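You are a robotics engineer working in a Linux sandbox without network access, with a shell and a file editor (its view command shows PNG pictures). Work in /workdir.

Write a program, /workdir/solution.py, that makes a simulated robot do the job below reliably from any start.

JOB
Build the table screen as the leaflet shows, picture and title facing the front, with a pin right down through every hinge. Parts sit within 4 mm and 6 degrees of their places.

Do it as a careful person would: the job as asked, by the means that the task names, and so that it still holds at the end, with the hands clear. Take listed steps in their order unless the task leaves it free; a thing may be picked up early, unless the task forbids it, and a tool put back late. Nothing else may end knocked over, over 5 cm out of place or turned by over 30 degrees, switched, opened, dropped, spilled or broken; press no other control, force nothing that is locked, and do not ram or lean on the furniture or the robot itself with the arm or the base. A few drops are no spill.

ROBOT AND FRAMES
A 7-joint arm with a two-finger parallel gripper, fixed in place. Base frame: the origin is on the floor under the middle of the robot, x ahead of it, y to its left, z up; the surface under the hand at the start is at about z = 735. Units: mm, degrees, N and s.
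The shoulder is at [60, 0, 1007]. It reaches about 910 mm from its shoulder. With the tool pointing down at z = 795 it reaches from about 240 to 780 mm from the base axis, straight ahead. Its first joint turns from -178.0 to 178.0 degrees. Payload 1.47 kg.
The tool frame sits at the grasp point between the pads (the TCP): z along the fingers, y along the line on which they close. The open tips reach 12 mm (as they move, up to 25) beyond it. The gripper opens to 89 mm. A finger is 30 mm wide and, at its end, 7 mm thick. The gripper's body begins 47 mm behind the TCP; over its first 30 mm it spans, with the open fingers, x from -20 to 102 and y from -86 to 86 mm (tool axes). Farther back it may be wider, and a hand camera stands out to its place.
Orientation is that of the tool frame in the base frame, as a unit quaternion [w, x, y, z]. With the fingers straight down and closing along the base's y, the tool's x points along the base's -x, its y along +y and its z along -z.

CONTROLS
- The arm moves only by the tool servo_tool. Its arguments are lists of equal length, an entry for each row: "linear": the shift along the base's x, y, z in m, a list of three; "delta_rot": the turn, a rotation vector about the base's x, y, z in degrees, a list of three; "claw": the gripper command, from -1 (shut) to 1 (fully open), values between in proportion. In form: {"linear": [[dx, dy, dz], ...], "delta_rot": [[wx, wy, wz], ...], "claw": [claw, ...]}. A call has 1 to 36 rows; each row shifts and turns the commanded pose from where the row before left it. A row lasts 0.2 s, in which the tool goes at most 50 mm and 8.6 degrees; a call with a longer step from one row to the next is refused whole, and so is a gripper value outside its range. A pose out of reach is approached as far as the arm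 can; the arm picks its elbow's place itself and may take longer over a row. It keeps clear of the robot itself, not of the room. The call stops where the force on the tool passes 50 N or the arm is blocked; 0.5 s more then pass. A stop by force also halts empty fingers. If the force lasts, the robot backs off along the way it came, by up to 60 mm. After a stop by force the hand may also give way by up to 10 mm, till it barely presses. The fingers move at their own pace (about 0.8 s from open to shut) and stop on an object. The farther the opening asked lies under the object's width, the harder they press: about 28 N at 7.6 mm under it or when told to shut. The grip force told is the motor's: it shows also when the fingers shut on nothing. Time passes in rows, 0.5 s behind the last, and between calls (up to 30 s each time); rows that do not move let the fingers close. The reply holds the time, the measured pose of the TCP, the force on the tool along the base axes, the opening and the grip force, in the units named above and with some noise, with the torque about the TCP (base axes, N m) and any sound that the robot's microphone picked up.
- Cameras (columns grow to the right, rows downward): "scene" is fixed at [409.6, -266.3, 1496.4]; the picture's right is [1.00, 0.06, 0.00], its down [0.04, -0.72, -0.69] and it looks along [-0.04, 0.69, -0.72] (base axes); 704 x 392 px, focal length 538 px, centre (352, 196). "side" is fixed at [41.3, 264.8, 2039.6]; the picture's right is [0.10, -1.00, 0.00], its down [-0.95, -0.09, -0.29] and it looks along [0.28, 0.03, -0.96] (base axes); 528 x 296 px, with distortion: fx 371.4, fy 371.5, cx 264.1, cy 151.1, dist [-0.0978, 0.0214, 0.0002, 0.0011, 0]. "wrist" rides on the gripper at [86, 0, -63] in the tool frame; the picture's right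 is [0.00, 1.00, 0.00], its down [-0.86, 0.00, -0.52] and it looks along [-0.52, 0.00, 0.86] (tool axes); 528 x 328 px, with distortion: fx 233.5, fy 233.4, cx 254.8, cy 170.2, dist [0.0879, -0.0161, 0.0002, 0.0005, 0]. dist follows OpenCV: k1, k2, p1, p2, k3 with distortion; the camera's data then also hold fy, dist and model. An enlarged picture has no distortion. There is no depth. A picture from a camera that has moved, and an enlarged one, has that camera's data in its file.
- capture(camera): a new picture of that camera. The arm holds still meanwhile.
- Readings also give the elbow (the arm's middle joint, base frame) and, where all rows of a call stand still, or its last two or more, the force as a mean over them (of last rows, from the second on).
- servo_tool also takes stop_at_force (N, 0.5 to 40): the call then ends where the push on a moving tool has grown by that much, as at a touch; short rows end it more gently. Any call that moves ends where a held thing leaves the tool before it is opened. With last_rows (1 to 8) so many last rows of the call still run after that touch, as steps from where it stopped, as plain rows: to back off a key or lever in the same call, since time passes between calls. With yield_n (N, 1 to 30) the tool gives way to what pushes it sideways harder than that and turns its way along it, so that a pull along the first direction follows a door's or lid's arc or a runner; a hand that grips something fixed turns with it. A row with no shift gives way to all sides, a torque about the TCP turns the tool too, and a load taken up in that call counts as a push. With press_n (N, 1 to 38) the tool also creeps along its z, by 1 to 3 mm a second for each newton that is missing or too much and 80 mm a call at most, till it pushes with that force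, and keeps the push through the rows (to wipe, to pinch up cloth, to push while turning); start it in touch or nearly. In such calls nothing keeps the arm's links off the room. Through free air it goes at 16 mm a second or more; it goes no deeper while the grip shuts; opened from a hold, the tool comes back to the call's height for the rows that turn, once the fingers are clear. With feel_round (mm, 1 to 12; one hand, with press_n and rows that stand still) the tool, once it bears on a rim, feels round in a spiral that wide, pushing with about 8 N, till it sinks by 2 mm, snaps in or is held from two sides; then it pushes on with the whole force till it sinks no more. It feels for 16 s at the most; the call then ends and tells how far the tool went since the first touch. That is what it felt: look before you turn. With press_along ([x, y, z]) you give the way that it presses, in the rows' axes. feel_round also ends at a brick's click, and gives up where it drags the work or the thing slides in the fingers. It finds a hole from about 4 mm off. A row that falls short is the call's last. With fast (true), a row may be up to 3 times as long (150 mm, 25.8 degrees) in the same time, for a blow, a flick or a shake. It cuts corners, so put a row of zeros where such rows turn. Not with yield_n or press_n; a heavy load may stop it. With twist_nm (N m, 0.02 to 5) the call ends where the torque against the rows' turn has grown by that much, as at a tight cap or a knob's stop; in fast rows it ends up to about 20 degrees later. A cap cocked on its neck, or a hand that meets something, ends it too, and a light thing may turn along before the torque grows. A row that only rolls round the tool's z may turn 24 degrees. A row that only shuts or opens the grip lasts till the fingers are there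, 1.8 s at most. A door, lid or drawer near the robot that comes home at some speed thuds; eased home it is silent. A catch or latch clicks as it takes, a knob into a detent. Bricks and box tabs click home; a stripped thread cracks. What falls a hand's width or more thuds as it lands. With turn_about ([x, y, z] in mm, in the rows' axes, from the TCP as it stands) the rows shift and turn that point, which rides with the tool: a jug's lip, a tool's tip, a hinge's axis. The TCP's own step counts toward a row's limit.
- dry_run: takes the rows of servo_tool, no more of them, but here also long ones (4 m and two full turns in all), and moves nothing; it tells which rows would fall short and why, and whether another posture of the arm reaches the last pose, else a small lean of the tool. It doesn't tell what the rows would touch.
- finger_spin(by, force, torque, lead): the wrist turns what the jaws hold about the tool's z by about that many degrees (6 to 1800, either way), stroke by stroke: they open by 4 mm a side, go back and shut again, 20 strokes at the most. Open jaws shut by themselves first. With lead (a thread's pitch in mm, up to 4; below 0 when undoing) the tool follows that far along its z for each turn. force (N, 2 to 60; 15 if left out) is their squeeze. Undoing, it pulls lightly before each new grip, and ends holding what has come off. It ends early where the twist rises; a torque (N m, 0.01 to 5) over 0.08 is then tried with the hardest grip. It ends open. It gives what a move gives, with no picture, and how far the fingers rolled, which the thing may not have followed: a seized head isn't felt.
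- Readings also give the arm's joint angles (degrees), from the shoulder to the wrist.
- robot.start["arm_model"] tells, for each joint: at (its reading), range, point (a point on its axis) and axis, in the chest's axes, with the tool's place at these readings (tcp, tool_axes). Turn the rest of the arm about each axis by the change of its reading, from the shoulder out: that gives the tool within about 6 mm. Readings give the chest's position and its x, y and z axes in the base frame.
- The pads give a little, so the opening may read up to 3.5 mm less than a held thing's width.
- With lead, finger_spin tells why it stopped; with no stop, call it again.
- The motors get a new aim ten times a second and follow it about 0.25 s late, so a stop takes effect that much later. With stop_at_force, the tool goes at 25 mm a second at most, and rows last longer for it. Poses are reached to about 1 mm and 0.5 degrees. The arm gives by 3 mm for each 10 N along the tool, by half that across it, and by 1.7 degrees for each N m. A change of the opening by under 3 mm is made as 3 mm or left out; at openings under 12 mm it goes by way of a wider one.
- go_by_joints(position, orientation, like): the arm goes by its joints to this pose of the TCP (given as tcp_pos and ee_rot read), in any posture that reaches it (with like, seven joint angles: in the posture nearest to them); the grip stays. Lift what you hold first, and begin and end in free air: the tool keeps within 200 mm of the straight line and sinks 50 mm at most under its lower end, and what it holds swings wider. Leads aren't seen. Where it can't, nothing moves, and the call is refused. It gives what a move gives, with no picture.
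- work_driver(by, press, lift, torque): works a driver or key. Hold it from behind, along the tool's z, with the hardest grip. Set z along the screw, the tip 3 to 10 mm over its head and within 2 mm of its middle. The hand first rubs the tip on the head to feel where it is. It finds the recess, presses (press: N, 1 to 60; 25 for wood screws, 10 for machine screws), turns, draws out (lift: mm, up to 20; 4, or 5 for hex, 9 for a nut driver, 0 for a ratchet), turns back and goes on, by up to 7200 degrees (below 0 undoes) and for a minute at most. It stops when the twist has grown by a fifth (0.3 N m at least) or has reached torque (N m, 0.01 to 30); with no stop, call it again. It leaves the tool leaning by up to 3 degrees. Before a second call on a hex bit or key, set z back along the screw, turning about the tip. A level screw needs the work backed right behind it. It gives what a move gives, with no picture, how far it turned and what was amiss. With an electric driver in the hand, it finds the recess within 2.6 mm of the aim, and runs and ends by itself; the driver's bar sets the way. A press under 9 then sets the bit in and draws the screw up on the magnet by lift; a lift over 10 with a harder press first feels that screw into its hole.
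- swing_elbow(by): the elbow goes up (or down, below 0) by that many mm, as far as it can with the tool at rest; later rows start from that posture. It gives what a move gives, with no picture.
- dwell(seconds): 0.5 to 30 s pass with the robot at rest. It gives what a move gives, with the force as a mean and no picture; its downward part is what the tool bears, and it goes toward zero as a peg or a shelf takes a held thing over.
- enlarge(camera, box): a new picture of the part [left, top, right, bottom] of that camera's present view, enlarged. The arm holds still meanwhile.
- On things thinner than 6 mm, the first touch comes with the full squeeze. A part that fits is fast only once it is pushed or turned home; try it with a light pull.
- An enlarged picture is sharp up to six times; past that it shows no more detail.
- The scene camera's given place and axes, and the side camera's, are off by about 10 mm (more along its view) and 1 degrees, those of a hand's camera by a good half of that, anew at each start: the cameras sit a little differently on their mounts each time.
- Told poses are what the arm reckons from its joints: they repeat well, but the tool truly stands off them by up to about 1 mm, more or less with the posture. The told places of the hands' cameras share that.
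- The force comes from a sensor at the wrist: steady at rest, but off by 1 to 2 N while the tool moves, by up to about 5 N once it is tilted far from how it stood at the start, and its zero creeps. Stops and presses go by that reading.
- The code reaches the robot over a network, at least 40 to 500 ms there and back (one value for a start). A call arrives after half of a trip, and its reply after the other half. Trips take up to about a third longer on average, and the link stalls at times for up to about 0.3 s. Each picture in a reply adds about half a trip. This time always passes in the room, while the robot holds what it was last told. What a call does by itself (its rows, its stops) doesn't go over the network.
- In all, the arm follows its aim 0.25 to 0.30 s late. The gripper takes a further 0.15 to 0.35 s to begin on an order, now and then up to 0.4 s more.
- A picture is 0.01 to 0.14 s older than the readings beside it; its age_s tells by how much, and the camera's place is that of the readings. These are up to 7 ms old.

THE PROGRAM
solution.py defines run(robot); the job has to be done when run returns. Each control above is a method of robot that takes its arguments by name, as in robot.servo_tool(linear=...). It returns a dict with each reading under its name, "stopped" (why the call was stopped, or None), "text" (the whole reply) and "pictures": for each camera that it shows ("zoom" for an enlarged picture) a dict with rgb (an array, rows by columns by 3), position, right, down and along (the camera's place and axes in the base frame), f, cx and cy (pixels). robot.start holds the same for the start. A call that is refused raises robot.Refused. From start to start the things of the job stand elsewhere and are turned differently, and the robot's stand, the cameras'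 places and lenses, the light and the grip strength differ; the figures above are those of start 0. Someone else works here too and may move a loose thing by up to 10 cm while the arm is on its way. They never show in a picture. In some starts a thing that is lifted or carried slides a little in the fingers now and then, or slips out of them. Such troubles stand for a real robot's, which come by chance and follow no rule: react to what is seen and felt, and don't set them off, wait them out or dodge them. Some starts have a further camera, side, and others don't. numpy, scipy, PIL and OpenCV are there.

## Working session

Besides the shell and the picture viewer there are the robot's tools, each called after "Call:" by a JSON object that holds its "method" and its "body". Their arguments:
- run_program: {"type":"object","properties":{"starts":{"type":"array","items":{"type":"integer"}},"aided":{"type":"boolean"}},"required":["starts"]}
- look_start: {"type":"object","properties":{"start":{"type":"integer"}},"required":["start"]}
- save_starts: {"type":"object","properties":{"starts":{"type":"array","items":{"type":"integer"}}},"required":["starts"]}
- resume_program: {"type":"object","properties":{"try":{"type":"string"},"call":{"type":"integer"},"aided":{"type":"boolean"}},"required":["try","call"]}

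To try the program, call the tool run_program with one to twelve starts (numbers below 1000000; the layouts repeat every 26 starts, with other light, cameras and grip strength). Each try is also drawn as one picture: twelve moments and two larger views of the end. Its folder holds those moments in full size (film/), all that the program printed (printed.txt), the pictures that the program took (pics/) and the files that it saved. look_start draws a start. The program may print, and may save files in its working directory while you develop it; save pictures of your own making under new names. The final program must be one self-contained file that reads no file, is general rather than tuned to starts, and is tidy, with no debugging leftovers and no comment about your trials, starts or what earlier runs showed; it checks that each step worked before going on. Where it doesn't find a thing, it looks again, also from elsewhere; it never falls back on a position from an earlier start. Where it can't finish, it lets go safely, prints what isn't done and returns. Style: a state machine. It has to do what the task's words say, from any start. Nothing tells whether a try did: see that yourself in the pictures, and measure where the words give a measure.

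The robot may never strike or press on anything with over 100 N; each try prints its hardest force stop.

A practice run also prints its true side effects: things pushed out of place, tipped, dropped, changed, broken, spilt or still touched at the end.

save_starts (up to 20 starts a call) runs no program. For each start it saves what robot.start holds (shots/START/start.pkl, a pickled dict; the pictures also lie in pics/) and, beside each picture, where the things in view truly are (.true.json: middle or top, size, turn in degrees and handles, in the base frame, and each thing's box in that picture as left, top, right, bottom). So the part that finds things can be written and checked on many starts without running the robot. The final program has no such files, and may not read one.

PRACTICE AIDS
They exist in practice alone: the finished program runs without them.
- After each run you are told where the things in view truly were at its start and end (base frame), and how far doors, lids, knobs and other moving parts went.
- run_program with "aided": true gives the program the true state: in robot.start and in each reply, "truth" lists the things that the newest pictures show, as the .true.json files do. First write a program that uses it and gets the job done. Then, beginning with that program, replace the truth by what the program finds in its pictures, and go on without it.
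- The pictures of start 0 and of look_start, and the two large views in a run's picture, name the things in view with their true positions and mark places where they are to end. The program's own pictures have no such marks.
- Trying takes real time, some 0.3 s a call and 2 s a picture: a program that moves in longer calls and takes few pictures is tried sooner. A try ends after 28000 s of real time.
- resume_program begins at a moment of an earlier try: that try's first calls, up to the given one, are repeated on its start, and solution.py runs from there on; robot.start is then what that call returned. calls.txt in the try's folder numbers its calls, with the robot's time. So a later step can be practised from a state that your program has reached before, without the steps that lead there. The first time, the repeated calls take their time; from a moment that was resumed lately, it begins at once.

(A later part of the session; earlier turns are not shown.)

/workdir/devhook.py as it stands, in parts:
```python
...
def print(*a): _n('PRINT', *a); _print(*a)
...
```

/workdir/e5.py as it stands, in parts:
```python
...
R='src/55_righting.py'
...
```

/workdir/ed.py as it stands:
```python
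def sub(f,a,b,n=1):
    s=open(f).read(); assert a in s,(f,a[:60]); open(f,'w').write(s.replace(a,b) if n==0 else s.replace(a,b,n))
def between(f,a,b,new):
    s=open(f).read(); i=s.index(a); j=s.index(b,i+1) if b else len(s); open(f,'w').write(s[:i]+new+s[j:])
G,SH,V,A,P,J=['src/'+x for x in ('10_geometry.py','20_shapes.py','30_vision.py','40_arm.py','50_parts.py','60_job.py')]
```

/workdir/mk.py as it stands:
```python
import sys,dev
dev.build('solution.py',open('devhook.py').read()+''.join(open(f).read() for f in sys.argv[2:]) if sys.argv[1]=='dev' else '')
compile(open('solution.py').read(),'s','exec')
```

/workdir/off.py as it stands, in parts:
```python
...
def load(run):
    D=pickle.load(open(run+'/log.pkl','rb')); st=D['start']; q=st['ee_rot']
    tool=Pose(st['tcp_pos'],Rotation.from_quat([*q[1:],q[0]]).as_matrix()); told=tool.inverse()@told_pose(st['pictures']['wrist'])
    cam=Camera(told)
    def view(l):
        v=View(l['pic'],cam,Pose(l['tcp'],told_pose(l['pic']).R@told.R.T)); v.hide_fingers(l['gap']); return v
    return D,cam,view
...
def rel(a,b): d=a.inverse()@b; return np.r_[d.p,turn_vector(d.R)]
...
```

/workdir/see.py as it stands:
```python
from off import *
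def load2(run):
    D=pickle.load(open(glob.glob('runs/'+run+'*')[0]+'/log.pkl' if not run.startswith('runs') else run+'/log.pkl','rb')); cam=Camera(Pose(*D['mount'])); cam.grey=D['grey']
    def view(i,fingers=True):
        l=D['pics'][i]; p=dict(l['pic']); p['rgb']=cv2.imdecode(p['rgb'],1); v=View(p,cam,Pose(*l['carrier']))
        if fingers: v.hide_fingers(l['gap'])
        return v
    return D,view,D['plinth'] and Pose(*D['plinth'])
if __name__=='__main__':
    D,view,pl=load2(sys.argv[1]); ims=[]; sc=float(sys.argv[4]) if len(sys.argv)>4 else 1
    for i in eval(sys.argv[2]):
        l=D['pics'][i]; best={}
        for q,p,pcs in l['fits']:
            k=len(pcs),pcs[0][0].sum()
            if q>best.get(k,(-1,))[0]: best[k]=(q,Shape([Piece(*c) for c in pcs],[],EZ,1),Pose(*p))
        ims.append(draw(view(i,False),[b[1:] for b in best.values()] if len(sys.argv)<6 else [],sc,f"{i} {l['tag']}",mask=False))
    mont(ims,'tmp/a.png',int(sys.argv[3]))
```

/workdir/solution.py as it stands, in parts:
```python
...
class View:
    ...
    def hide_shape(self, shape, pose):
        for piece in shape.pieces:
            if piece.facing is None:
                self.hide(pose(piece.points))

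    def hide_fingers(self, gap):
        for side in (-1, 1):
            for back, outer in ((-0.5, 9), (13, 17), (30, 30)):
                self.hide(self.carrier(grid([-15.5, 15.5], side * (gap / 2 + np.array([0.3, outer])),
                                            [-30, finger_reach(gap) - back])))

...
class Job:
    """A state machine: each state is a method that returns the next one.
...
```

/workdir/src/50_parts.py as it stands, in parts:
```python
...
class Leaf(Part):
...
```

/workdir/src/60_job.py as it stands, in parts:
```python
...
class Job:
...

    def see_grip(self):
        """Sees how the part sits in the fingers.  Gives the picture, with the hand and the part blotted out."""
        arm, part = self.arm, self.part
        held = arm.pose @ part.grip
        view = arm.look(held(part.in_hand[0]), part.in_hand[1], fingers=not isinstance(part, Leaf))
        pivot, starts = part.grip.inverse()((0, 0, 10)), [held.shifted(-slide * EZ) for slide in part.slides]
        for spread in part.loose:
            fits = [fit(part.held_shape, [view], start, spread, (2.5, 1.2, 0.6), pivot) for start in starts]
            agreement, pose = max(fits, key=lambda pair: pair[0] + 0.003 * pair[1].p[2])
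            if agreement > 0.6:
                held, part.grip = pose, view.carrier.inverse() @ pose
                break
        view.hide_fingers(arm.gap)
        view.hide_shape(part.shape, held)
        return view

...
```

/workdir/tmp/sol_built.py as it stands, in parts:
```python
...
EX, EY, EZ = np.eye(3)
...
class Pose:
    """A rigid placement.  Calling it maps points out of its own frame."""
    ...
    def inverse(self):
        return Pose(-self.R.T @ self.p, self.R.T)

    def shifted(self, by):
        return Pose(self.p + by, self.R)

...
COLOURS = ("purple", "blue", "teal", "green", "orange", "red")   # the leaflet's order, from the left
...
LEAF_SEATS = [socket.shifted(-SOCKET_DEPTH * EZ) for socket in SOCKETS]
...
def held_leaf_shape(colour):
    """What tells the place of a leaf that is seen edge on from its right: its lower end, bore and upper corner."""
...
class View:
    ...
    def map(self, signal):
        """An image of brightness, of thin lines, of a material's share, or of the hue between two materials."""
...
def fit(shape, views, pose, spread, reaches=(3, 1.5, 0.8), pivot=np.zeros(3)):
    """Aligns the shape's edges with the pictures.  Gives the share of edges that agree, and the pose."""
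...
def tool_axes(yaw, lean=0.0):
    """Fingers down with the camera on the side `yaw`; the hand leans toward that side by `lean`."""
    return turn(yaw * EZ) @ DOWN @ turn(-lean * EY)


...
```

```bash
cd /workdir && python3 summ.py 036; for s in 16 5 31; do echo == $s; grep -n "" runs/036_start$s/notes.txt | sed -n '/red leaf/,$p' | cut -c1-230 | grep -v "seen [a-z]* leaf" | head -60; done
```

```text
== runs/036_start16
 38.5 UNTWIST [30.6, -11.8, 5.7, 113.4, 1.1, 78.1, 78.4]
 207.8 measure #22 slid [ 0. -0.3 -8.4 -0.2 -0. 0.1] seat [-0.2 0. 0. ] TRUE [ 2.4 -0.3 1.2] tilt 3
 215.1 touch at [-0. 0.8 9. ] aim [ 0.2 0.8 12. ]
 219.1 measure #23 slid [ 0.2 -0.3 -8. -0.2 -0.1 0.1] seat [ 0.2 -0.1 -0. ] TRUE [ 2. -0.2 1.1] tilt 2
 227.2 touch at [0.2 0.2 9.5] aim [ 0. 0.3 12.5]
 231.2 measure #24 slid [-0. -0.5 -7.9 -0.3 0.1 0.1] seat [-0. -0.2 0. ] TRUE [ 1.7 -0.4 0.6] tilt 2
 239.1 touch at [1. 0.6 9.6] aim [-1. 0.8 12.6]
 242.6 measure #25 slid [ 0.1 -0.6 -7.7 -0.4 -0. 0.2] seat [-0.2 -0.2 0. ] TRUE [ 1.8 -0.3 1.1] tilt 3
 381.4 examine title plate #39 [c0.85,0.76,0.65,0.48,0.46 s0.00 0.00 s0.00 0.00] [332. 100. -30.] None 
 388.2 PLAN 54.8 q [-4.5 -1.5 83.7] tilt 15 -> 15 [-250. -150.4 -29.9] short 0.0 cost 5
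 394.9 SWING tilt 15 roll 151 [22.0, 39.9, -14.0, 49.0, 17.3, 79.4, 146.4]
 421.4 SWING tilt 15 roll 14 [55.6, 22.4, 4.2, 69.9, 2.2, 102.2, 15.1]
 429.3 BARE #41 slid [-0.1 1. -1.1 0.6 0.2 0.1] TRUE [-1. 0.2 0.2] tilt 0
 447.8 UNTWIST [54.2, -11.8, 5.4, 113.3, 1.0, 78.3, 12.2]
 447.8 SETDOWN red leaf [-250. -150.4 -29.9] 0
 466.8 STUDY red leaf #44 [-250. -150.4 32.1] (array([-249.4, -149.1, 31.9]), 0.2, array([-0., -0., 1.]), array([-0., -1., -0.])) TRUE [-0.2 1. -0.6] tilt 0
 495.6 measure #45 slid [ 3.2 -0.1 -8.1 -0.1 -2.4 0.1] seat [ 0.3 0. -0. ] TRUE [-0.1 -0.9 -0.6] tilt 2
 811.2 UNTWIST [24.0, -11.8, 0.7, 113.4, 0.2, 78.1, 57.9]
 844.6 survey #76
 877.5 measure #78 slid [-0.1 -0.1 0. 2.4 -0. 0.2] seat [0. 0. 0.] TRUE [ 0.6 0.4 -1.1] tilt 0
 900.1 inspect #81
== runs/036_start31
 35.7 UNTWIST [39.9, -11.6, 5.5, 113.1, 1.2, 78.4, 83.7]
 60.4 UNTWIST [80.6, -11.6, 1.9, 113.2, 0.2, 78.4, -90.4]
 243.1 measure #25 slid [-0.6 0.1 -4.2 0.3 0.2 -0.1] seat [ 0.2 -0.2 -0. ] TRUE [ 0. -0.6 1.1] tilt 1
 654.8 survey #62
 666.4 examine title plate #63 [c0.86,0.79,0.68,0.44,0.44 s0.00 0.00 s0.00 0.00] [332. 100. -30.] None 
 697.0 measure #65 slid [-0.4 0.6 0.7 2.6 -0.4 0.2] seat [0. 0. 0.] TRUE [-1.3 -0.2 -0.9] tilt 1
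 717.8 inspect #68
== runs/036_start5
 32.4 UNTWIST [39.9, -11.7, 5.2, 113.2, 1.1, 78.3, 85.6]
 55.7 UNTWIST [79.4, -11.6, 2.2, 113.1, 0.4, 78.5, -90.4]
 611.5 survey #62
 641.5 measure #64 slid [-0.1 0.6 -0. 2.4 0.2 0.1] seat [0. 0. 0.] TRUE [-0.3 0.3 0.6] tilt 0
 660.7 inspect #67
== 16
26: 361.3 examine red leaf #33 [c1.07,0.34,0.21 s1.09 0.99 s0.82 0.71] [244.  28. -30.] [244.9  24.9 -30.1   0.2   0.3  -0.6] TRUE [ 0.6 -0.7 -0.5] tilt 0
27: 365.9 examine pin 1 #34 [c0.62,0.57,0.56,0.54,0.52 s0.87 0.65] [-144. -176.   52.] [-140.6 -173.1   52.     0.     0.    -0. ] TRUE [ 1.2 -0.5 -0.6] tilt 0
28: 368.1 examine pin 2 #35 [c0.57,0.56,0.54,0.52,0.45 s0.87 0.73] [-104. -176.   52.] [-102.1 -173.2   52.     0.     0.    -0. ] TRUE [ 0.9 -0.4 -0.6] tilt 0
29: 370.4 examine pin 3 #36 [c0.56,0.54,0.52,0.45,0.45 s0.87 0.69] [ -28. -172.   52.] [ -26.5 -173.    52.     0.     0.    -0. ] TRUE [ 1.6 -0.7 -0.6] tilt 0
30: 372.6 examine pin 4 #37 [c0.54,0.52,0.45,0.45,0.44 s0.87 0.73] [ -68. -176.   52.] [ -64.8 -172.7   52.     0.     0.     0. ] TRUE [ 1.8 -1.  -0.6] tilt 0
31: 375.1 examine pin 5 #38 [c0.52,0.45,0.45,0.44,0.40 s0.89 0.76] [  12. -172.   52.] [  12.1 -173.2   52.    -0.     0.     0. ] TRUE [ 0.6  0.1 -0.6] tilt 0
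32: 381.4 examine title plate #39 [c0.85,0.76,0.65,0.48,0.46 s0.00 0.00 s0.00 0.00] [332. 100. -30.] None 
33: 388.2 examine title plate #40 [s1.25 0.99 s1.00 0.98] [ 124. -164.  -30.] [ 124.8 -164.9  -30.     0.3    0.     0.1] TRUE [ 1.  -1.1 -1. ] tilt 0
34: 388.2 PLAN 54.8 q [-4.5 -1.5 83.7] tilt 15 -> 15 [-250.  -150.4  -29.9]  short 0.0 cost 5
35: 394.9    SWING tilt 15 roll 151 [22.0, 39.9, -14.0, 49.0, 17.3, 79.4, 146.4]
36: 421.4    SWING tilt 15 roll 14 [55.6, 22.4, 4.2, 69.9, 2.2, 102.2, 15.1]
37: 429.3    BARE #41 [0.95 0.95 0.94 0.60] slid [-0.1  1.  -1.1  0.6  0.2  0.1] TRUE [-1.   0.2  0.2] tilt 0
38: 447.8 UNTWIST [54.2, -11.8, 5.4, 113.3, 1.0, 78.3, 12.2]
39: 447.8 SETDOWN red leaf [-250.  -150.4  -29.9] 0
40: 466.8 STUDY red leaf #44 [s1.12 s1.14 s1.15 0.82 s0.86 0.53 s0.84 0.52 s0.86 0.53] [-250.  -150.4   32.1] (array([-249.4, -149.1,   31.9]), 0.2, array([-0., -0.,  1.]), array([-0., -1., -0.])) TRUE [-0.2  1.  -0.6] tilt 0
41: 495.6    measure #45 [0.40 0.60 0.57 0.57 0.55 0.55 0.55 0.55 0.57 0.57 0.40 0.76 0.74 0.81 0.52 0.55 0.55 0.57 0.50 0.50 1.00] slid [ 3.2 -0.1 -8.1 -0.1 -2.4  0.1] seat [ 0.3  0.  -0. ] TRUE [-0.1 -0.9 -0.6] tilt 2
45: 525.7 examine pin 1 #49 [c0.45,0.45,0.44,0.40,0.38 s0.87 0.67] [-140.6 -173.1   52. ] [-140.4 -173.3   51.9    0.     0.    -0. ] TRUE [ 1.  -0.3 -0.6] tilt 0
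46: 545.6    measure #50 [1.00 1.00 0.21 0.17 0.95] slid [-0.7 -0.  -0.9  0.1 -0.   0. ] seat [ 0.3 -1.   0.7] TRUE [ 1.4  0.5 -0.7] tilt 0
47: 569.1    seen pin 1 #52 [0.70 0.69 0.17 0.11 0.08 0.08 0.07 0.00 0.00] 0.9 [ 0.8 -0.3 -0.1 -0.  -0.  -0. ] TRUE [ 0.4 -0.2 -0.5] tilt 0
49: 583.0 examine pin 2 #54 [c0.45,0.45,0.44,0.40,0.38 s0.88 0.73] [-102.1 -173.2   52. ] [-102.3 -173.1   52.     0.     0.    -0. ] TRUE [ 1.1 -0.6 -0.6] tilt 0
50: 606.1    measure #55 [1.00 1.00 0.26 0.19 0.74] slid [ 0.  -0.4 -0.5 -0.1  0.1 -0. ] seat [-0.1 -0.2  0.3] TRUE [ 1.8  0.5 -0.4] tilt 1
51: 632.5    seen pin 2 #57 [0.66 0.65 0.22 0.19 0.20 0.17 0.19 0.18 0.14] 0.9 [ 0.7 -0.5  0.4  0.  -0.  -0. ] TRUE [ 1.4 -0.5 -1. ] tilt 0
53: 643.9 examine pin 3 #59 [c0.45,0.45,0.44,0.40,0.38 s0.88 0.79] [ -26.5 -173.    52. ] [ -26.1 -173.3   52.    -0.     0.    -0. ] TRUE [ 1.2 -0.4 -0.6] tilt 0
54: 663.8    measure #60 [1.00 0.97 0.38 0.35 0.95] slid [-0.6 -0.  -0.7  0.1  0.  -0.1] seat [ 0.1  0.2 -0.1] TRUE [ 1.  -0.4 -0.3] tilt 0
55: 687.6    seen pin 3 #62 [0.69 0.70 0.27 0.08 0.07 0.11 0.08 0.04 0.05] 1.1 [ 1.   0.2  0.3 -0.  -0.   0. ] TRUE [ 0.5 -0.9 -0.9] tilt 0
57: 701.5 examine pin 4 #64 [c0.45,0.45,0.44,0.40,0.38 s0.87 0.67] [ -64.8 -172.7   52. ] [ -64.4 -173.4   52.     0.     0.     0. ] TRUE [ 1.4 -0.3 -0.6] tilt 0
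58: 725.2    measure #65 [1.00 0.97 0.27 0.27 0.67] slid [-0.  -0.4 -0.4 -0.1  0.   0.1] seat [-0.   0.1 -0. ] TRUE [ 1.2  0.9 -0.8] tilt 0
59: 751.6    seen pin 4 #67 [0.67 0.67 0.22 0.15 0.08 0.08 0.10 0.10 0.11] 0.4 [-0.3 -0.2  0.2 -0.  -0.   0. ] TRUE [ 1.3 -0.8 -0.8] tilt 0
61: 762.9 examine pin 5 #69 [c0.45,0.45,0.44,0.40,0.38 s0.88 0.74] [  12.1 -173.2   52. ] [  11.7 -173.1   52.     0.     0.     0. ] TRUE [ 0.9  0.1 -0.6] tilt 0
62: 785.7    measure #70 [0.97 1.00 0.31 0.24 0.91] slid [ 0.   0.  -0.  -0.   0.1  0.1] seat [0.4 0.6 0.8] TRUE [ 0.9 -0.3 -1.2] tilt 1
63: 811.2 UNTWIST [24.0, -11.8, 0.7, 113.4, 0.2, 78.1, 57.9]
64: 816.1    seen pin 5 #72 [0.62 0.67 0.19 0.15 0.11 0.16 0.13 0.12 0.11] 1.2 [ 0.2  1.1 -0.4 -0.  -0.   0. ] TRUE [ 1.  -1.2 -0.3] tilt 0
65: 844.6 survey #76 []
66: 852.1 examine title plate #77 [c0.82,0.77,0.64,0.46,0.45 s1.23 0.99 s0.97 0.96] [ 124.8 -164.9  -30. ] [ 124.4 -164.7  -30.     0.2    0.     0.1] TRUE [ 1.4 -1.3 -1. ] tilt 0
67: 877.5    measure #78 [1.00 1.00 0.30 0.32 0.28] slid [-0.1 -0.1  0.   2.4 -0.   0.2] seat [0. 0. 0.] TRUE [ 0.6  0.4 -1.1] tilt 0
68: 884.6    touch at [-0.3 -0.   0.8] aim [-0.3 -0.   3.8]
69: 893.3    seen title plate #79 [0.96 0.96 0.96] 0.8 [-0.8  0.1  0.2 -0.2  0.1  0. ] TRUE [ 1.5 -0.9 -1.3] tilt 0
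70: 900.1 inspect #81 [0.88 0.92 0.90 0.92 0.75 0.91]
71: 902.0 PRINT The screen is built.
== 5
21: 291.5 examine red leaf #30 [c1.08,0.34,0.15,0.11 s1.01 0.92 s0.75 0.64] [244.  28. -30.] [245.1  25.2 -29.9   0.2   0.1  -0.2] TRUE [-1.  -0.3  0.3] tilt 0
22: 312.2    measure #31 [0.78 0.78 0.71 0.76 0.78 0.29 0.19 0.17 0.14 0.14 0.91] slid [ 0.3 -0.5 -0.7 -0.2 -0.2  0. ] seat [-0.3 -0.2 -0. ] TRUE [-0.4  1.1  1.4] tilt 0
26: 338.8 examine pin 1 #35 [c0.68,0.66,0.65,0.59,0.57 s0.86 0.64] [-140. -172.   52.] [-140.5 -172.6   52.    -0.     0.     0. ] TRUE [-0.3 -0.8  0.4] tilt 0
27: 355.6    measure #36 [0.97 0.97 0.29 0.33 0.92] slid [-0.7 -0.1 -0.1 -0.1 -0.2  0. ] seat [-0.1  0.3  0. ] TRUE [ 0.2 -0.   1. ] tilt 0
28: 376.7    seen pin 1 #38 [0.73 0.74 0.17 0.15 0.08 0.09 0.09 0.07 0.08] 0.9 [-0.1  0.8  0.4 -0.  -0.  -0. ] TRUE [-1.  -0.5 -0. ] tilt 0
30: 389.0 examine pin 2 #40 [c0.66,0.65,0.59,0.57,0.46 s0.86 0.68] [-104. -172.   52.] [-102.7 -173.1   52.     0.     0.    -0. ] TRUE [ 0.1 -0.3  0.4] tilt 0
31: 409.6    measure #41 [0.84 0.84 0.19 0.35 0.70] slid [ 0.2 -0.5 -0.3  0.1 -0.2 -0. ] seat [0.2 0.7 0.3] TRUE [-0.4  0.2  0.6] tilt 1
32: 433.8    seen pin 2 #43 [0.70 0.69 0.24 0.24 0.14 0.18 0.07 0.17 0.17] 1.5 [0.  1.2 0.9 0.  0.  0. ] TRUE [-1.  -0.4 -0.5] tilt 0
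34: 443.6 examine pin 3 #45 [c0.65,0.59,0.57,0.46,0.45 s0.86 0.72] [ -28. -172.   52.] [ -26.6 -173.    52.     0.     0.    -0. ] TRUE [ 0.4 -0.4  0.4] tilt 0
35: 460.6    measure #46 [0.97 0.97 0.29 0.37 0.89] slid [-0.3 -0.1 -1.1 -0.1 -0.2  0.1] seat [-0.4  0.1  0. ] TRUE [0.3 0.2 1.1] tilt 0
36: 481.3    seen pin 3 #48 [0.71 0.70 0.24 0.18 0.08 0.09 0.12 0.05 0.05] 0.7 [ 0.1  0.4  0.6 -0.  -0.   0. ] TRUE [-0.2 -0.7 -0.2] tilt 0
38: 493.6 examine pin 4 #50 [c0.59,0.57,0.46,0.45,0.43 s0.86 0.70] [ -64. -172.   52.] [ -64.6 -172.9   52.    -0.     0.    -0. ] TRUE [ 0.2 -0.5  0.4] tilt 0
39: 514.2    measure #51 [0.84 0.84 0.21 0.34 0.65] slid [ 0.2 -0.6 -0.4  0.2 -0.2  0. ] seat [-0.1  0.7  0.6] TRUE [-1.1  0.4  1. ] tilt 0
40: 538.2    seen pin 4 #53 [0.74 0.75 0.19 0.11 0.11 0.12 0.12 0.12 0.09] 0.6 [-0.   0.5  0.3 -0.  -0.  -0. ] TRUE [-0.6  0.3  0.1] tilt 0
42: 547.9 examine pin 5 #55 [c0.57,0.46,0.45,0.43,0.38 s0.88 0.79] [  12. -172.   52.] [  11.2 -172.9   52.    -0.     0.    -0. ] TRUE [ 0.7 -0.5  0.4] tilt 0
43: 565.1    measure #56 [0.90 0.92 0.40 0.34 0.90] slid [ 0.1 -0.1 -0.6 -0.1 -0.2  0. ] seat [-0.1  0.3  0.7] TRUE [-0.2 -0.4  0.3] tilt 0
44: 586.1    seen pin 5 #58 [0.65 0.69 0.22 0.11 0.09 0.10 0.10 0.08 0.07] 0.6 [-0.   0.2  0.6 -0.  -0.   0. ] TRUE [-0.4  0.2 -0.2] tilt 0
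45: 611.5 survey #62 []
46: 618.5 examine title plate #63 [c0.86,0.81,0.65,0.47,0.46 s1.23 0.99 s0.98 0.96] [ 124. -164.  -30.] [ 124.3 -164.7  -30.     0.4    0.     0. ] TRUE [ 0.1 -0.8 -0. ] tilt 0
47: 641.5    measure #64 [0.99 0.99 0.31 0.34 0.36] slid [-0.1  0.6 -0.   2.4  0.2  0.1] seat [0. 0. 0.] TRUE [-0.3  0.3  0.6] tilt 0
48: 647.6    touch at [-0.4  0.5  0.5] aim [-0.4  0.5  3.5]
49: 655.3    seen title plate #65 [0.97 0.97 0.97] 0.6 [-0.6  0.1 -0.1  0.3  0.1 -0.1] TRUE [-0.2 -0.4  0.1] tilt 0
50: 660.7 inspect #67 [0.85 0.85 0.85 0.90 0.78 0.86]
51: 662.1 PRINT The screen is built.
== 31
22: 311.6 examine red leaf #30 [c1.01,0.42,0.24,0.12,0.12 s1.02 0.93 s0.75 0.63] [244.  28. -30.] [245.3  24.6 -29.8   0.3  -0.2  -0.2] TRUE [ 0.1 -0.7  0.5] tilt 0
23: 333.1    measure #31 [0.64 0.64 0.64 0.64 0.43 0.21 0.19 0.17 0.10 0.14 0.82] slid [-0.2 -0.4  0.6  0.1  0.1 -0.1] seat [ 0.1 -1.3 -0. ] TRUE [ 0.1 -0.3  0.8] tilt 0
24: 342.0    touch at [ 0.3 -0.7  0.5] aim [0.1 0.6 3.5]
28: 362.2 examine pin 1 #35 [c0.67,0.60,0.60,0.60,0.59 s0.86 0.73] [-140. -176.   52.] [-141.  -173.2   52.    -0.    -0.    -0. ] TRUE [ 0.8 -0.4  0.7] tilt 0
29: 380.6    measure #36 [0.95 0.95 0.26 0.37 0.90] slid [ 0.3 -0.5  0.2  0.   0.1 -0. ] seat [-0.3 -0.1 -0. ] TRUE [ 0.9  0.1 -0.3] tilt 0
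30: 403.0    seen pin 1 #38 [0.77 0.75 0.22 0.18 0.08 0.07 0.09 0.08 0.06] 0.8 [-0.1  0.8  0.1 -0.  -0.  -0. ] TRUE [ 0.7 -0.   0.5] tilt 0
32: 416.1 examine pin 2 #40 [c0.60,0.60,0.60,0.59,0.47 s0.85 0.72] [-104. -176.   52.] [-102.7 -173.4   52.    -0.     0.     0. ] TRUE [ 0.7 -0.3  0.6] tilt 0
33: 438.0    measure #41 [0.98 0.95 0.28 0.21 0.75] slid [ 0.5 -0.9  0.5 -0.  -0.   0. ] seat [-0.2  0.2  0.8] TRUE [ 0.   0.1 -0.5] tilt 0
34: 463.6    seen pin 2 #43 [0.75 0.77 0.22 0.25 0.19 0.19 0.19 0.19 0.21] 0.8 [-0.7 -0.2  0.4  0.   0.   0. ] TRUE [ 0.8 -0.9  0.3] tilt 0
36: 473.8 examine pin 3 #45 [c0.60,0.60,0.59,0.47,0.47 s0.87 0.79] [ -28. -172.   52.] [ -27.  -173.4   52.     0.     0.    -0. ] TRUE [ 1.4 -0.5  0.6] tilt 0
37: 492.1    measure #46 [0.92 0.90 0.27 0.34 0.88] slid [-0.  -0.5 -0.1  0.1  0.1 -0. ] seat [-0.6 -0.1 -0.1] TRUE [1.5 0.4 0.5] tilt 0
38: 514.8    seen pin 3 #48 [0.74 0.76 0.27 0.16 0.08 0.10 0.11 0.12 0.12] 1.2 [-0.6  1.   0.3 -0.  -0.   0. ] TRUE [ 0.8 -1.1  0.3] tilt 0
40: 527.9 examine pin 4 #50 [c0.60,0.59,0.47,0.47,0.42 s0.87 0.79] [  12. -172.   52.] [  11.2 -173.2   52.     0.     0.    -0. ] TRUE [ 1.4 -0.7  0.6] tilt 0
41: 549.9    measure #51 [0.98 1.00 0.30 0.22 0.67] slid [ 0.6 -1.   0.  -0.1  0.  -0.1] seat [-0.2  0.1  0.8] TRUE [ 0.7  0.3 -0.2] tilt 1
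42: 575.1    seen pin 4 #53 [0.77 0.77 0.15 0.20 0.10 0.10 0.08 0.07 0.09] 1.0 [-0.9  0.1  0.2 -0.   0.  -0. ] TRUE [ 0.7 -0.6  0.4] tilt 0
44: 586.0 examine pin 5 #55 [c0.59,0.47,0.47,0.42,0.41 s0.85 0.76] [ -64. -172.   52.] [ -64.6 -173.3   52.    -0.    -0.     0. ] TRUE [ 0.8 -0.5  0.6] tilt 0
45: 605.3    measure #56 [0.84 0.87 0.45 0.40 0.86] slid [ 0.2 -0.5  0.2 -0.   0.1 -0.1] seat [ 0.7 -0.1  1.3] TRUE [ 1.3 -0.1  0.1] tilt 0
46: 627.9    seen pin 5 #58 [0.59 0.60 0.24 0.16 0.11 0.11 0.13 0.14 0.12] 0.5 [ 0.1  0.4 -0.3 -0.  -0.  -0. ] TRUE [ 0.4 -0.7  0.9] tilt 0
47: 654.8 survey #62 []
48: 666.4 examine title plate #63 [c0.86,0.79,0.68,0.44,0.44 s0.00 0.00 s0.00 0.00] [332. 100. -30.] None 
49: 672.9 examine title plate #64 [s1.28 0.96 s0.90 0.49] [ 128. -164.  -30.] [ 124.9 -165.1  -30.     0.5    0.    -0. ] TRUE [ 0.2 -1.1  0.2] tilt 0
50: 697.0    measure #65 [1.00 0.99 0.31 0.35 0.36] slid [-0.4  0.6  0.7  2.6 -0.4  0.2] seat [0. 0. 0.] TRUE [-1.3 -0.2 -0.9] tilt 1
51: 703.5    touch at [0.1 0.2 1.6] aim [0.1 0.2 4.6]
52: 711.5    seen title plate #66 [0.99 0.99 0.99] 0.6 [-0.6  0.1  0.2  0.5  0.1 -0. ] TRUE [ 0.8 -0.9  0.1] tilt 0
53: 717.8 inspect #68 [0.94 0.94 0.92 0.90 0.79 0.96]
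54: 719.4 PRINT The screen is built.
```

View /workdir/runs/036_start16/film.png

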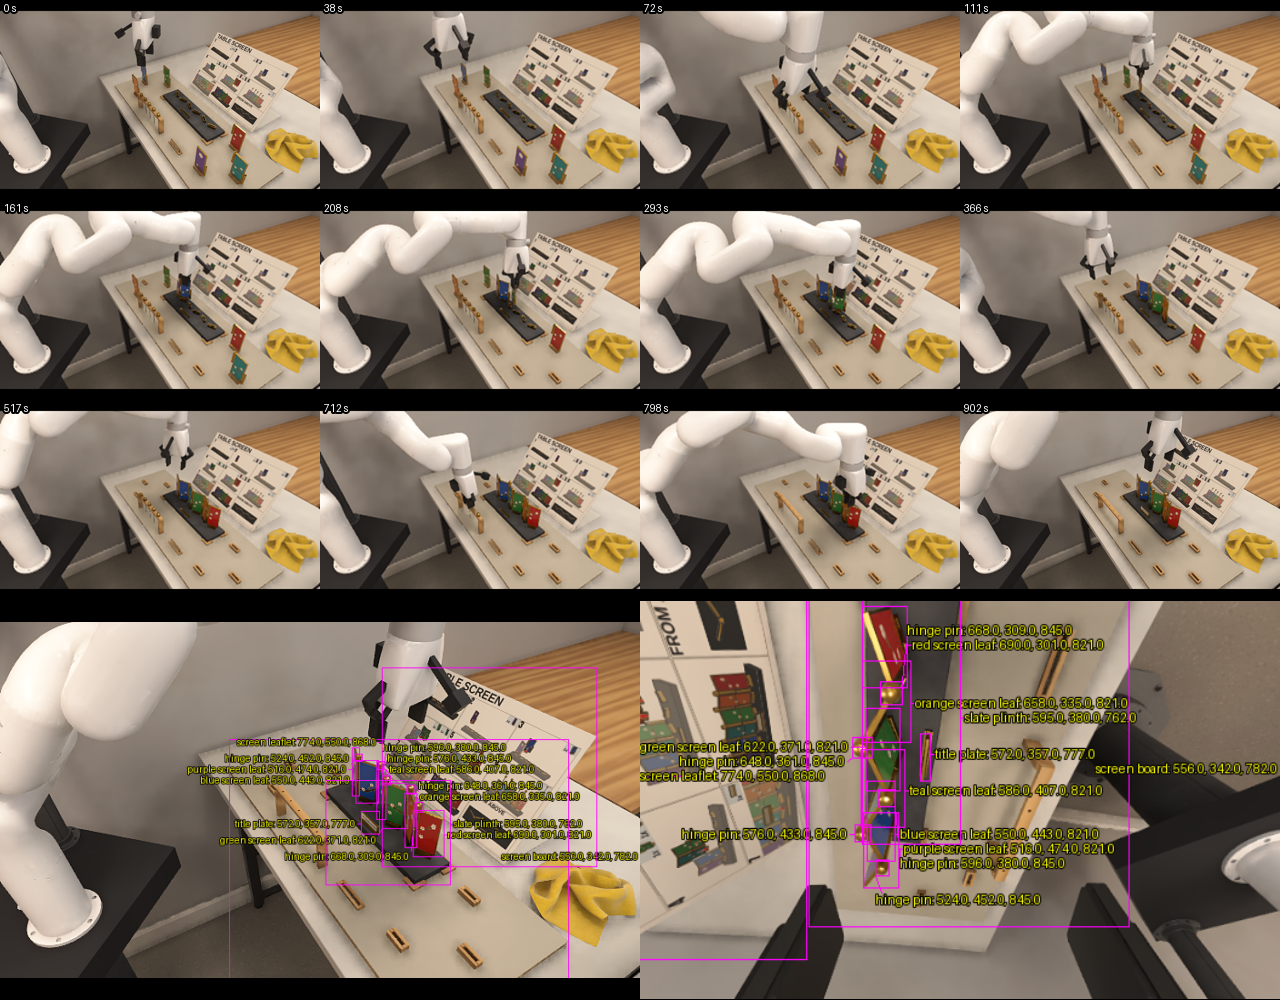

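```bash
cd /workdir && grep -n "#2[2-5] " runs/036_start16/notes.txt | cut -c1-250; cat t_held.py; python3 see.py 036_start16 "[22,45,55,65]" 2 1; ls runs | tr '\n' ' ' | fold -w 200 | tail -8
```

```text
12: 207.8    measure #22 [0.45 0.45 0.45 0.62 0.62 0.62 0.62 0.38 0.38 0.40 0.99] slid [ 0.  -0.3 -8.4 -0.2 -0.   0.1] seat [-0.2  0.   0. ] TRUE [ 2.4 -0.3  1.2] tilt 3
14: 219.1    measure #23 [0.62 0.60 0.60 0.62 0.35 0.34 0.34 0.31 0.34 0.22 0.99] slid [ 0.2 -0.3 -8.  -0.2 -0.1  0.1] seat [ 0.2 -0.1 -0. ] TRUE [ 2.  -0.2  1.1] tilt 2
16: 231.2    measure #24 [0.61 0.61 0.61 0.61 0.34 0.33 0.27 0.25 0.25 0.27 0.99] slid [-0.  -0.5 -7.9 -0.3  0.1  0.1] seat [-0.  -0.2  0. ] TRUE [ 1.7 -0.4  0.6] tilt 2
18: 242.6    measure #25 [0.61 0.59 0.59 0.59 0.31 0.31 0.28 0.27 0.25 0.31 0.99] slid [ 0.1 -0.6 -7.7 -0.4 -0.   0.2] seat [-0.2 -0.2  0. ] TRUE [ 1.8 -0.3  1.1] tilt 3
from see import *
import os
def data():
    out=[]
    for r in sorted(glob.glob('runs/012_*')+glob.glob('runs/014_*')+glob.glob('runs/015_*')):
        D,view,pl=load2(r); prev=''
        for i,l in enumerate(D['pics']):
            if l['tag'].startswith('measure') and 'leaf' in l['tag'] and prev!=l['tag']:
                col=l['tag'].split()[1]; k=COLOURS.index(col); c=Pose(*l['carrier']); seat=pl@LEAF_SEATS[k]
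                lean=5*round(np.degrees(np.arcsin(-(seat.R.T@c.R[:,2])[0]))/5)
                t=[t for t in l['truth'] if col in t['name']][0]
                out.append((r[5:],i,col,view(i,False),c@Leaf.grasp(lean).inverse(),lean,np.array(t['centre']),t['tilt']))
            prev=l['tag']
    return out
DATA=data()
def evaluate(name,f,verbose=False):
    E=[]
    for r,i,col,v,held,lean,t,tilt in DATA:
        q,p=f(col,v,held); c=np.array({'purple':(4.5,0,56),'red':(-4.5,0,56)}.get(col,(0,0,56)))
        e=p.inverse()(t)-c; e0=held.inverse()(t)-c; E.append(np.r_[e,rel(held,p)[4],q,col=='red'])
        if verbose and (abs(e[0])>1.5 or abs(e[2])>2 or q<0.6 or (lean and e0[2]<-3)): print('   ',r,i,col,'lean',lean,'q%.2f'%q,'err',e,'prior err',e0,'tilt',tilt,'%.1f'%rel(held,p)[4])
    E=np.array(E); print(name,len(E),'mean',E.mean(0)[:5],'sd',E.std(0)[:5],'max',abs(E).max(0)[:4],'red',E[E[:,5]>0].mean(0)[:5])
np.set_printoptions(precision=2)
def mk(loose,reach=(2.5,1.2,.6),slides=Leaf.slides+(24,)):
    def f(col,v,held):
        pivot=np.array([0,0,94.]); sh=held_leaf_shape(col)
        return max((fit(sh,[v],held.shifted(-s*EZ),loose,reach,pivot) for s in slides),key=lambda p:p[0]-0.003*abs(p[1].p[2]-held.p[2]))
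    return f
if __name__=='__main__':
    evaluate('prior',lambda c,v,h:(1,h))
    evaluate('cur',mk(Leaf.loose))
    evaluate('tight',mk((0.15,0.7,4,0.3,0.1,0.4)),True)
001_start0 004_start0 005_start0 006_start0 007_start0 008_start0 009_start1 010_start2 010_start3 010_start4 010_start5 010_start6 010_start7 011_start0 012_start10 012_start4 012_start5 012_start6 0
12_start8 012_start9 013_start10 014_start10 014_start13 014_start14 014_start9 015_start27 015_start28 015_start29 015_start30 015_start31 015_start32 015_start33 015_start36 015_start37 015_start38 
015_start39 015_start41 016_start33 017_start33 018_start33 019_start33 020_start0 020_start2 020_start5 020_start8 021_start33 021_start37 021_start63 021_start64 022_start52 022_start54 023_start0 0
24_start52 024_start54 025_start55 025_start56 025_start57 026_start53 026_start58 026_start59 026_start60 026_start61 026_start62 027_start65 027_start66 027_start67 027_start78 028_start79 028_start
80 028_start81 028_start82 029_start80 029_start82 029_start83 029_start84 030_start85 030_start86 030_start87 030_start88 030_start89 030_start90 031_start91 032_start89 033_start104 033_start106 033
_start108 033_start109 033_start112 033_start114 033_start115 033_start116 033_start92 033_start93 034_start16 034_start17 034_start18 034_start19 034_start20 034_start21 034_start22 034_start23 034_s
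tart24 034_start25 036_start16 036_start31 036_start5 
```

View /workdir/tmp/a.png

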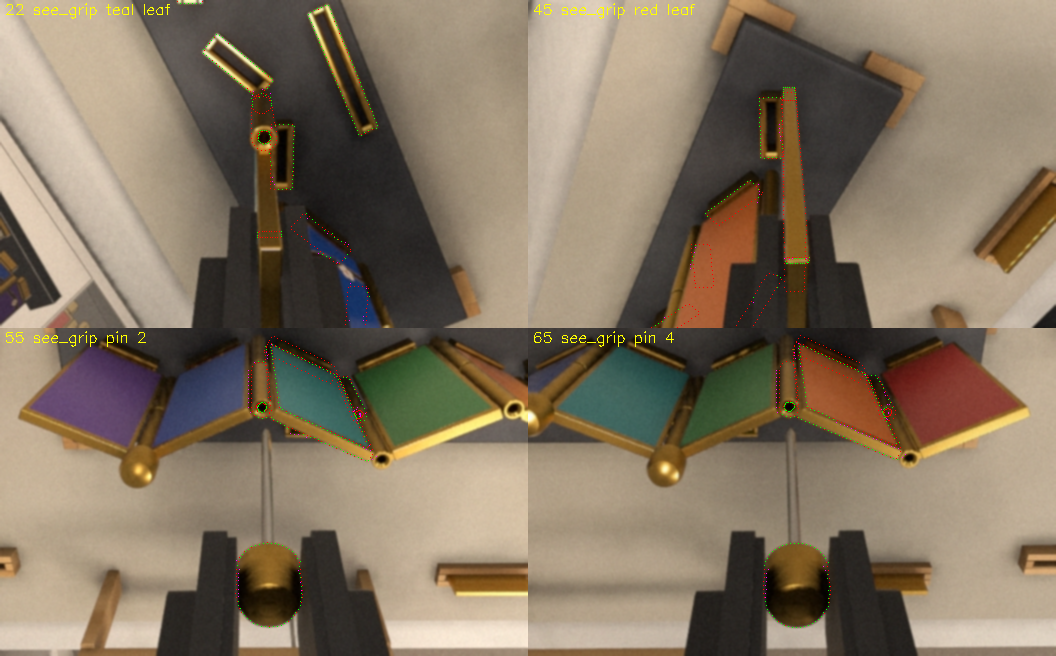

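```bash
cd /workdir && cat see.py | head -40; cat > t_held2.py <<'EOF'
from see import *
import os,pickle
from multiprocessing import Pool
np.set_printoptions(precision=2,suppress=True)
def one(r):
    out=[]
    if not os.path.exists(r+'/log.pkl'): return out
    try: D,view,pl=load2(r)
    except Exception as e: return out
    prev=''
    for i,l in enumerate(D['pics']):
        if l['tag'].split()[0] in ('measure','see_grip') and 'leaf' in l['tag'] and prev!=l['tag'] and l['truth']:
            col=l['tag'].split()[1]; k=COLOURS.index(col); c=Pose(*l['carrier']); seat=pl@LEAF_SEATS[k]
            lean=5*round(np.degrees(np.arcsin(-(seat.R.T@c.R[:,2])[0]))/5)
            t=[t for t in l['truth'] if col in t['name']]
            if not t: continue
            t=t[0]; held=c@Pose((0,0,104),tool_axes(0,lean)).inverse(); v=view(i,False); sh=held_leaf_shape(col)
            cc=np.array({'purple':(4.5,0,56),'red':(-4.5,0,56)}.get(col,(0,0,56)))
            pivot=Pose((0,0,104),tool_axes(0,lean))((0,0,10)); res=[]
            for spread in Leaf.loose:
                q,p=max((fit(sh,[v],held.shifted(-s*EZ),spread,(2.5,1.2,.6),pivot) for s in Leaf.slides),key=lambda p:p[0]+0.003*p[1].p[2])
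                res.append((q,p.inverse()(t['centre'])-cc,rel(held,p)[4]))
            out.append((r[5:],i,col,lean,t['tilt'],held.inverse()(t['centre'])-cc,res))
        prev=l['tag']
    return out
if __name__=='__main__':
    with Pool(4) as p: R=sum(p.map(one,sorted(glob.glob('runs/01[2-5]_*')+glob.glob('runs/02[6-9]_*')+glob.glob('runs/03[0-6]_*'))),[])
    pickle.dump(R,open('tmp/held2.pkl','wb')); print(len(R))
EOF
nproc; time python3 t_held2.py
```

```text
from off import *
def load2(run):
    D=pickle.load(open(glob.glob('runs/'+run+'*')[0]+'/log.pkl' if not run.startswith('runs') else run+'/log.pkl','rb')); cam=Camera(Pose(*D['mount'])); cam.grey=D['grey']
    def view(i,fingers=True):
        l=D['pics'][i]; p=dict(l['pic']); p['rgb']=cv2.imdecode(p['rgb'],1); v=View(p,cam,Pose(*l['carrier']))
        if fingers: v.hide_fingers(l['gap'])
        return v
    return D,view,D['plinth'] and Pose(*D['plinth'])
if __name__=='__main__':
    D,view,pl=load2(sys.argv[1]); ims=[]; sc=float(sys.argv[4]) if len(sys.argv)>4 else 1
    for i in eval(sys.argv[2]):
        l=D['pics'][i]; best={}
        for q,p,pcs in l['fits']:
            k=len(pcs),pcs[0][0].sum()
            if q>best.get(k,(-1,))[0]: best[k]=(q,Shape([Piece(*c) for c in pcs],[],EZ,1),Pose(*p))
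        ims.append(draw(view(i,False),[b[1:] for b in best.values()] if len(sys.argv)<6 else [],sc,f"{i} {l['tag']}",mask=False))
    mont(ims,'tmp/a.png',int(sys.argv[3]))
2
311
real	0m59.043s
user	1m53.345s
sys	0m0.908s
```

```bash
cd /workdir && python3 - <<'EOF'
import pickle,numpy as np
np.set_printoptions(precision=1,suppress=True)
R=pickle.load(open('tmp/held2.pkl','rb'))
def ev(name,rule):
    E=np.array([rule(r[6],r[5]) for r in R]); print(name,'sd',E.std(0).round(2),'n|x|>1.5',(abs(E[:,0])>1.5).sum(),'n|x|>2.2',(abs(E[:,0])>2.2).sum(),'n|z|>2.5',(abs(E[:,2])>2.5).sum())
ev('cur',lambda r,e0: r[0][1] if r[0][0]>.6 else r[1][1] if r[1][0]>.6 else e0)
for m in (0.05,.1,.15,.2,.25):
    ev('margin%.2f'%m,lambda r,e0: (lambda b: b[1] if b[0]>.6 else e0)(r[1] if (r[1][0]>r[0][0]+m or r[0][0]<=.6) else r[0]))
for th in (.65,.7):
  for m in (.1,.15,.2):
    ev('th%.2f m%.2f'%(th,m),lambda r,e0: (lambda b: b[1] if b[0]>.6 else e0)(r[1] if ((r[1][0]>r[0][0]+m and r[0][0]<th) or r[0][0]<=.6) else r[0]))
for r in R:
    a,b=r[6]
    if b[0]>a[0]+.1 or a[0]<.6 or abs(a[1][0])>1.8 or r[4]>1: print(r[0],r[1],r[2],'lean',r[3],'tilt',r[4],'prior',r[5],'| %.2f'%a[0],a[1],'| %.2f'%b[0],b[1],'%.1f'%b[2])
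EOF
```

```text
cur sd [0.6 0.5 0.8] n|x|>1.5 2 n|x|>2.2 1 n|z|>2.5 6
margin0.05 sd [0.6 0.5 0.9] n|x|>1.5 1 n|x|>2.2 1 n|z|>2.5 8
margin0.10 sd [0.6 0.5 0.8] n|x|>1.5 0 n|x|>2.2 0 n|z|>2.5 7
margin0.15 sd [0.6 0.5 0.8] n|x|>1.5 1 n|x|>2.2 0 n|z|>2.5 7
margin0.20 sd [0.6 0.5 0.8] n|x|>1.5 1 n|x|>2.2 0 n|z|>2.5 6
margin0.25 sd [0.6 0.5 0.8] n|x|>1.5 2 n|x|>2.2 1 n|z|>2.5 6
th0.65 m0.10 sd [0.6 0.5 0.8] n|x|>1.5 1 n|x|>2.2 0 n|z|>2.5 6
th0.65 m0.15 sd [0.6 0.5 0.8] n|x|>1.5 1 n|x|>2.2 0 n|z|>2.5 6
th0.65 m0.20 sd [0.6 0.5 0.8] n|x|>1.5 1 n|x|>2.2 0 n|z|>2.5 6
th0.70 m0.10 sd [0.6 0.5 0.8] n|x|>1.5 1 n|x|>2.2 0 n|z|>2.5 6
th0.70 m0.15 sd [0.6 0.5 0.8] n|x|>1.5 1 n|x|>2.2 0 n|z|>2.5 6
th0.70 m0.20 sd [0.6 0.5 0.8] n|x|>1.5 1 n|x|>2.2 0 n|z|>2.5 6
012_start6 31 red lean 0 tilt 0 prior [-0.3 -0.3 -0.6] | 0.67 [-0.5 -0.3  0.7] | 0.79 [-1.5 -0.3 -0.1] -0.1
014_start10 36 red lean 0 tilt 1 prior [ 1.2 -0.5 -5.5] | 0.64 [ 1.1 -0.5 -0.4] | 0.79 [-0.6 -0.4 -1.9] 0.0
015_start36 22 teal lean 0 tilt 0 prior [ -0.7   0.5 -16.4] | 0.81 [-0.7  0.5  1.4] | 0.96 [-0.3  0.5  3.1] -1.1
027_start66 31 red lean -10 tilt 1 prior [ 1.5 -0.3 -3.4] | 0.59 [1.5 0.2 0.8] | 0.78 [-1.2  0.1 -2.9] -0.1
027_start78 31 red lean 0 tilt 1 prior [ 0.2 -0.1 -7. ] | 0.64 [ 0.1  0.  -0. ] | 0.79 [-0.6 -0.  -0.1] -0.5
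033_start109 22 teal lean 0 tilt 0 prior [ 1.9  0.6 -0.4] | 0.74 [1.5 0.9 0.3] | 0.85 [ 0.6  1.  -1. ] 0.3
033_start114 31 red lean 0 tilt 0 prior [ 0.4 -0.3 -0.1] | 0.52 [ 0.2 -0.3  0.9] | 0.62 [-0.2 -0.4  1. ] -0.5
036_start16 22 teal lean -15 tilt 3 prior [ 2.5 -0.4 -7.2] | 0.62 [ 2.4 -0.3  1.2] | 0.84 [ 1.4 -0.4 -0.1] -2.8
036_start16 45 red lean -5 tilt 2 prior [ 0.8 -0.9 -8.9] | 0.60 [ 0.8 -0.9 -3.2] | 0.86 [-0.  -0.9 -0.4] -2.4
```

```bash
cd /workdir && cat > e17.py <<'EOF'
from ed import *
between(J,"        for spread in part.loose:\n","        view.hide_fingers(arm.gap)\n        view.hide_shape(part.shape, held)","""        fits = []
        for rank, spread in enumerate(part.loose):
            for start in starts:
                agreement, pose = fit(part.held_shape, [view], start, spread, (2.5, 1.2, 0.6), pivot)
                if agreement > 0.6:     # the fit that supposes the least slip is preferred
                    fits.append((agreement + 0.003 * pose.p[2] - 0.1 * rank, pose))
        if fits:
            _, held = max(fits, key=lambda pair: pair[0])
            part.grip = view.carrier.inverse() @ held
""")
EOF
python3 e17.py && cat > x_far.py <<'EOF'

_gf = Job.grasp_for
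def _grasp_for(self, pose):
    # pretend that the first leaf's holder lies too far for a plain grasp
    if self.part.name.startswith('purple') and np.linalg.norm(pose.p - self.part.home.p) < 10: return None
    return _gf(self, pose)
Job.grasp_for = _grasp_for
_ch = Job.choose
def choose(self):
    return self.withdraw if self.leaves[1].placed else _ch(self)
Job.choose = choose
EOF
python3 mk.py dev x_far.py && sed -n '/def see_grip/,/def see_seat/p' solution.py
```

```text
    def see_grip(self):
        """Sees how the part sits in the fingers.  Gives the picture, with the hand and the part blotted out."""
        arm, part = self.arm, self.part
        held = arm.pose @ part.grip
        view = arm.look(held(part.in_hand[0]), part.in_hand[1], fingers=not isinstance(part, Leaf))
        pivot, starts = part.grip.inverse()((0, 0, 10)), [held.shifted(-slide * EZ) for slide in part.slides]
        fits = []
        for rank, spread in enumerate(part.loose):
            for start in starts:
                agreement, pose = fit(part.held_shape, [view], start, spread, (2.5, 1.2, 0.6), pivot)
                if agreement > 0.6:     # the fit that supposes the least slip is preferred
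                    fits.append((agreement + 0.003 * pose.p[2] - 0.1 * rank, pose))
        if fits:
            _, held = max(fits, key=lambda pair: pair[0])
            part.grip = view.carrier.inverse() @ held
        view.hide_fingers(arm.gap)
        view.hide_shape(part.shape, held)
        return view

    def see_seat(self):
```

Call:
{"method": "run_program", "body": {"starts": [42], "aided": true}}

```text
start 42: the program ran to its end; ended at 275 s after 116 calls; force stops 0; side effects: none; picture: runs/037_start42/film.png
truly, at the start (base frame, mm): purple screen leaf middle [669.0, 94.0, 803.0], turned -45.0 degrees; blue screen leaf middle [316.0, 568.0, 803.0], turned -45.0 degrees; teal screen leaf middle [786.0, 98.0, 803.0], turned -45.0 degrees; green screen leaf middle [440.0, 571.0, 803.0], turned -45.0 degrees; orange screen leaf middle [313.0, 451.0, 803.0], turned -45.0 degrees; red screen leaf middle [783.0, 228.0, 803.0], turned -45.0 degrees; hinge pin middle [374.0, 357.0, 797.0], turned -45.0 degrees; hinge pin middle [401.0, 330.0, 797.0], turned -45.0 degrees; hinge pin middle [428.0, 303.0, 797.0], turned -45.0 degrees; hinge pin middle [455.0, 276.0, 797.0], turned -45.0 degrees; hinge pin middle [482.0, 250.0, 797.0], turned -45.0 degrees; title plate middle [567.0, 175.0, 759.0], turned -45.0 degrees
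truly, at the end (base frame, mm): purple screen leaf middle [516.0, 475.0, 821.0], turned -70.0 degrees; blue screen leaf middle [550.0, 443.0, 821.0], turned -20.0 degrees; teal screen leaf middle [786.0, 98.0, 803.0], turned -45.0 degrees; green screen leaf middle [440.0, 571.0, 803.0], turned -45.0 degrees; orange screen leaf middle [313.0, 451.0, 803.0], turned -45.0 degrees; red screen leaf middle [783.0, 228.0, 803.0], turned -45.0 degrees; hinge pin middle [374.0, 357.0, 797.0], turned -45.0 degrees; hinge pin middle [401.0, 330.0, 797.0], turned -45.0 degrees; hinge pin middle [428.0, 303.0, 797.0], turned -45.0 degrees; hinge pin middle [455.0, 276.0, 797.0], turned -45.0 degrees; hinge pin middle [482.0, 250.0, 797.0], turned -45.0 degrees; title plate middle [567.0, 175.0, 759.0], turned -45.0 degrees; slate plinth middle [595.0, 380.0, 762.0], turned -45.0 degrees; screen board middle [557.0, 342.0, 782.0], turned -45.0 degrees; screen leaflet middle [774.0, 550.0, 868.0], turned -44.0 degrees
Not done: teal leaf, green leaf, orange leaf, red leaf, pin 1, pin 2, pin 3, pin 4, pin 5, title plate
```

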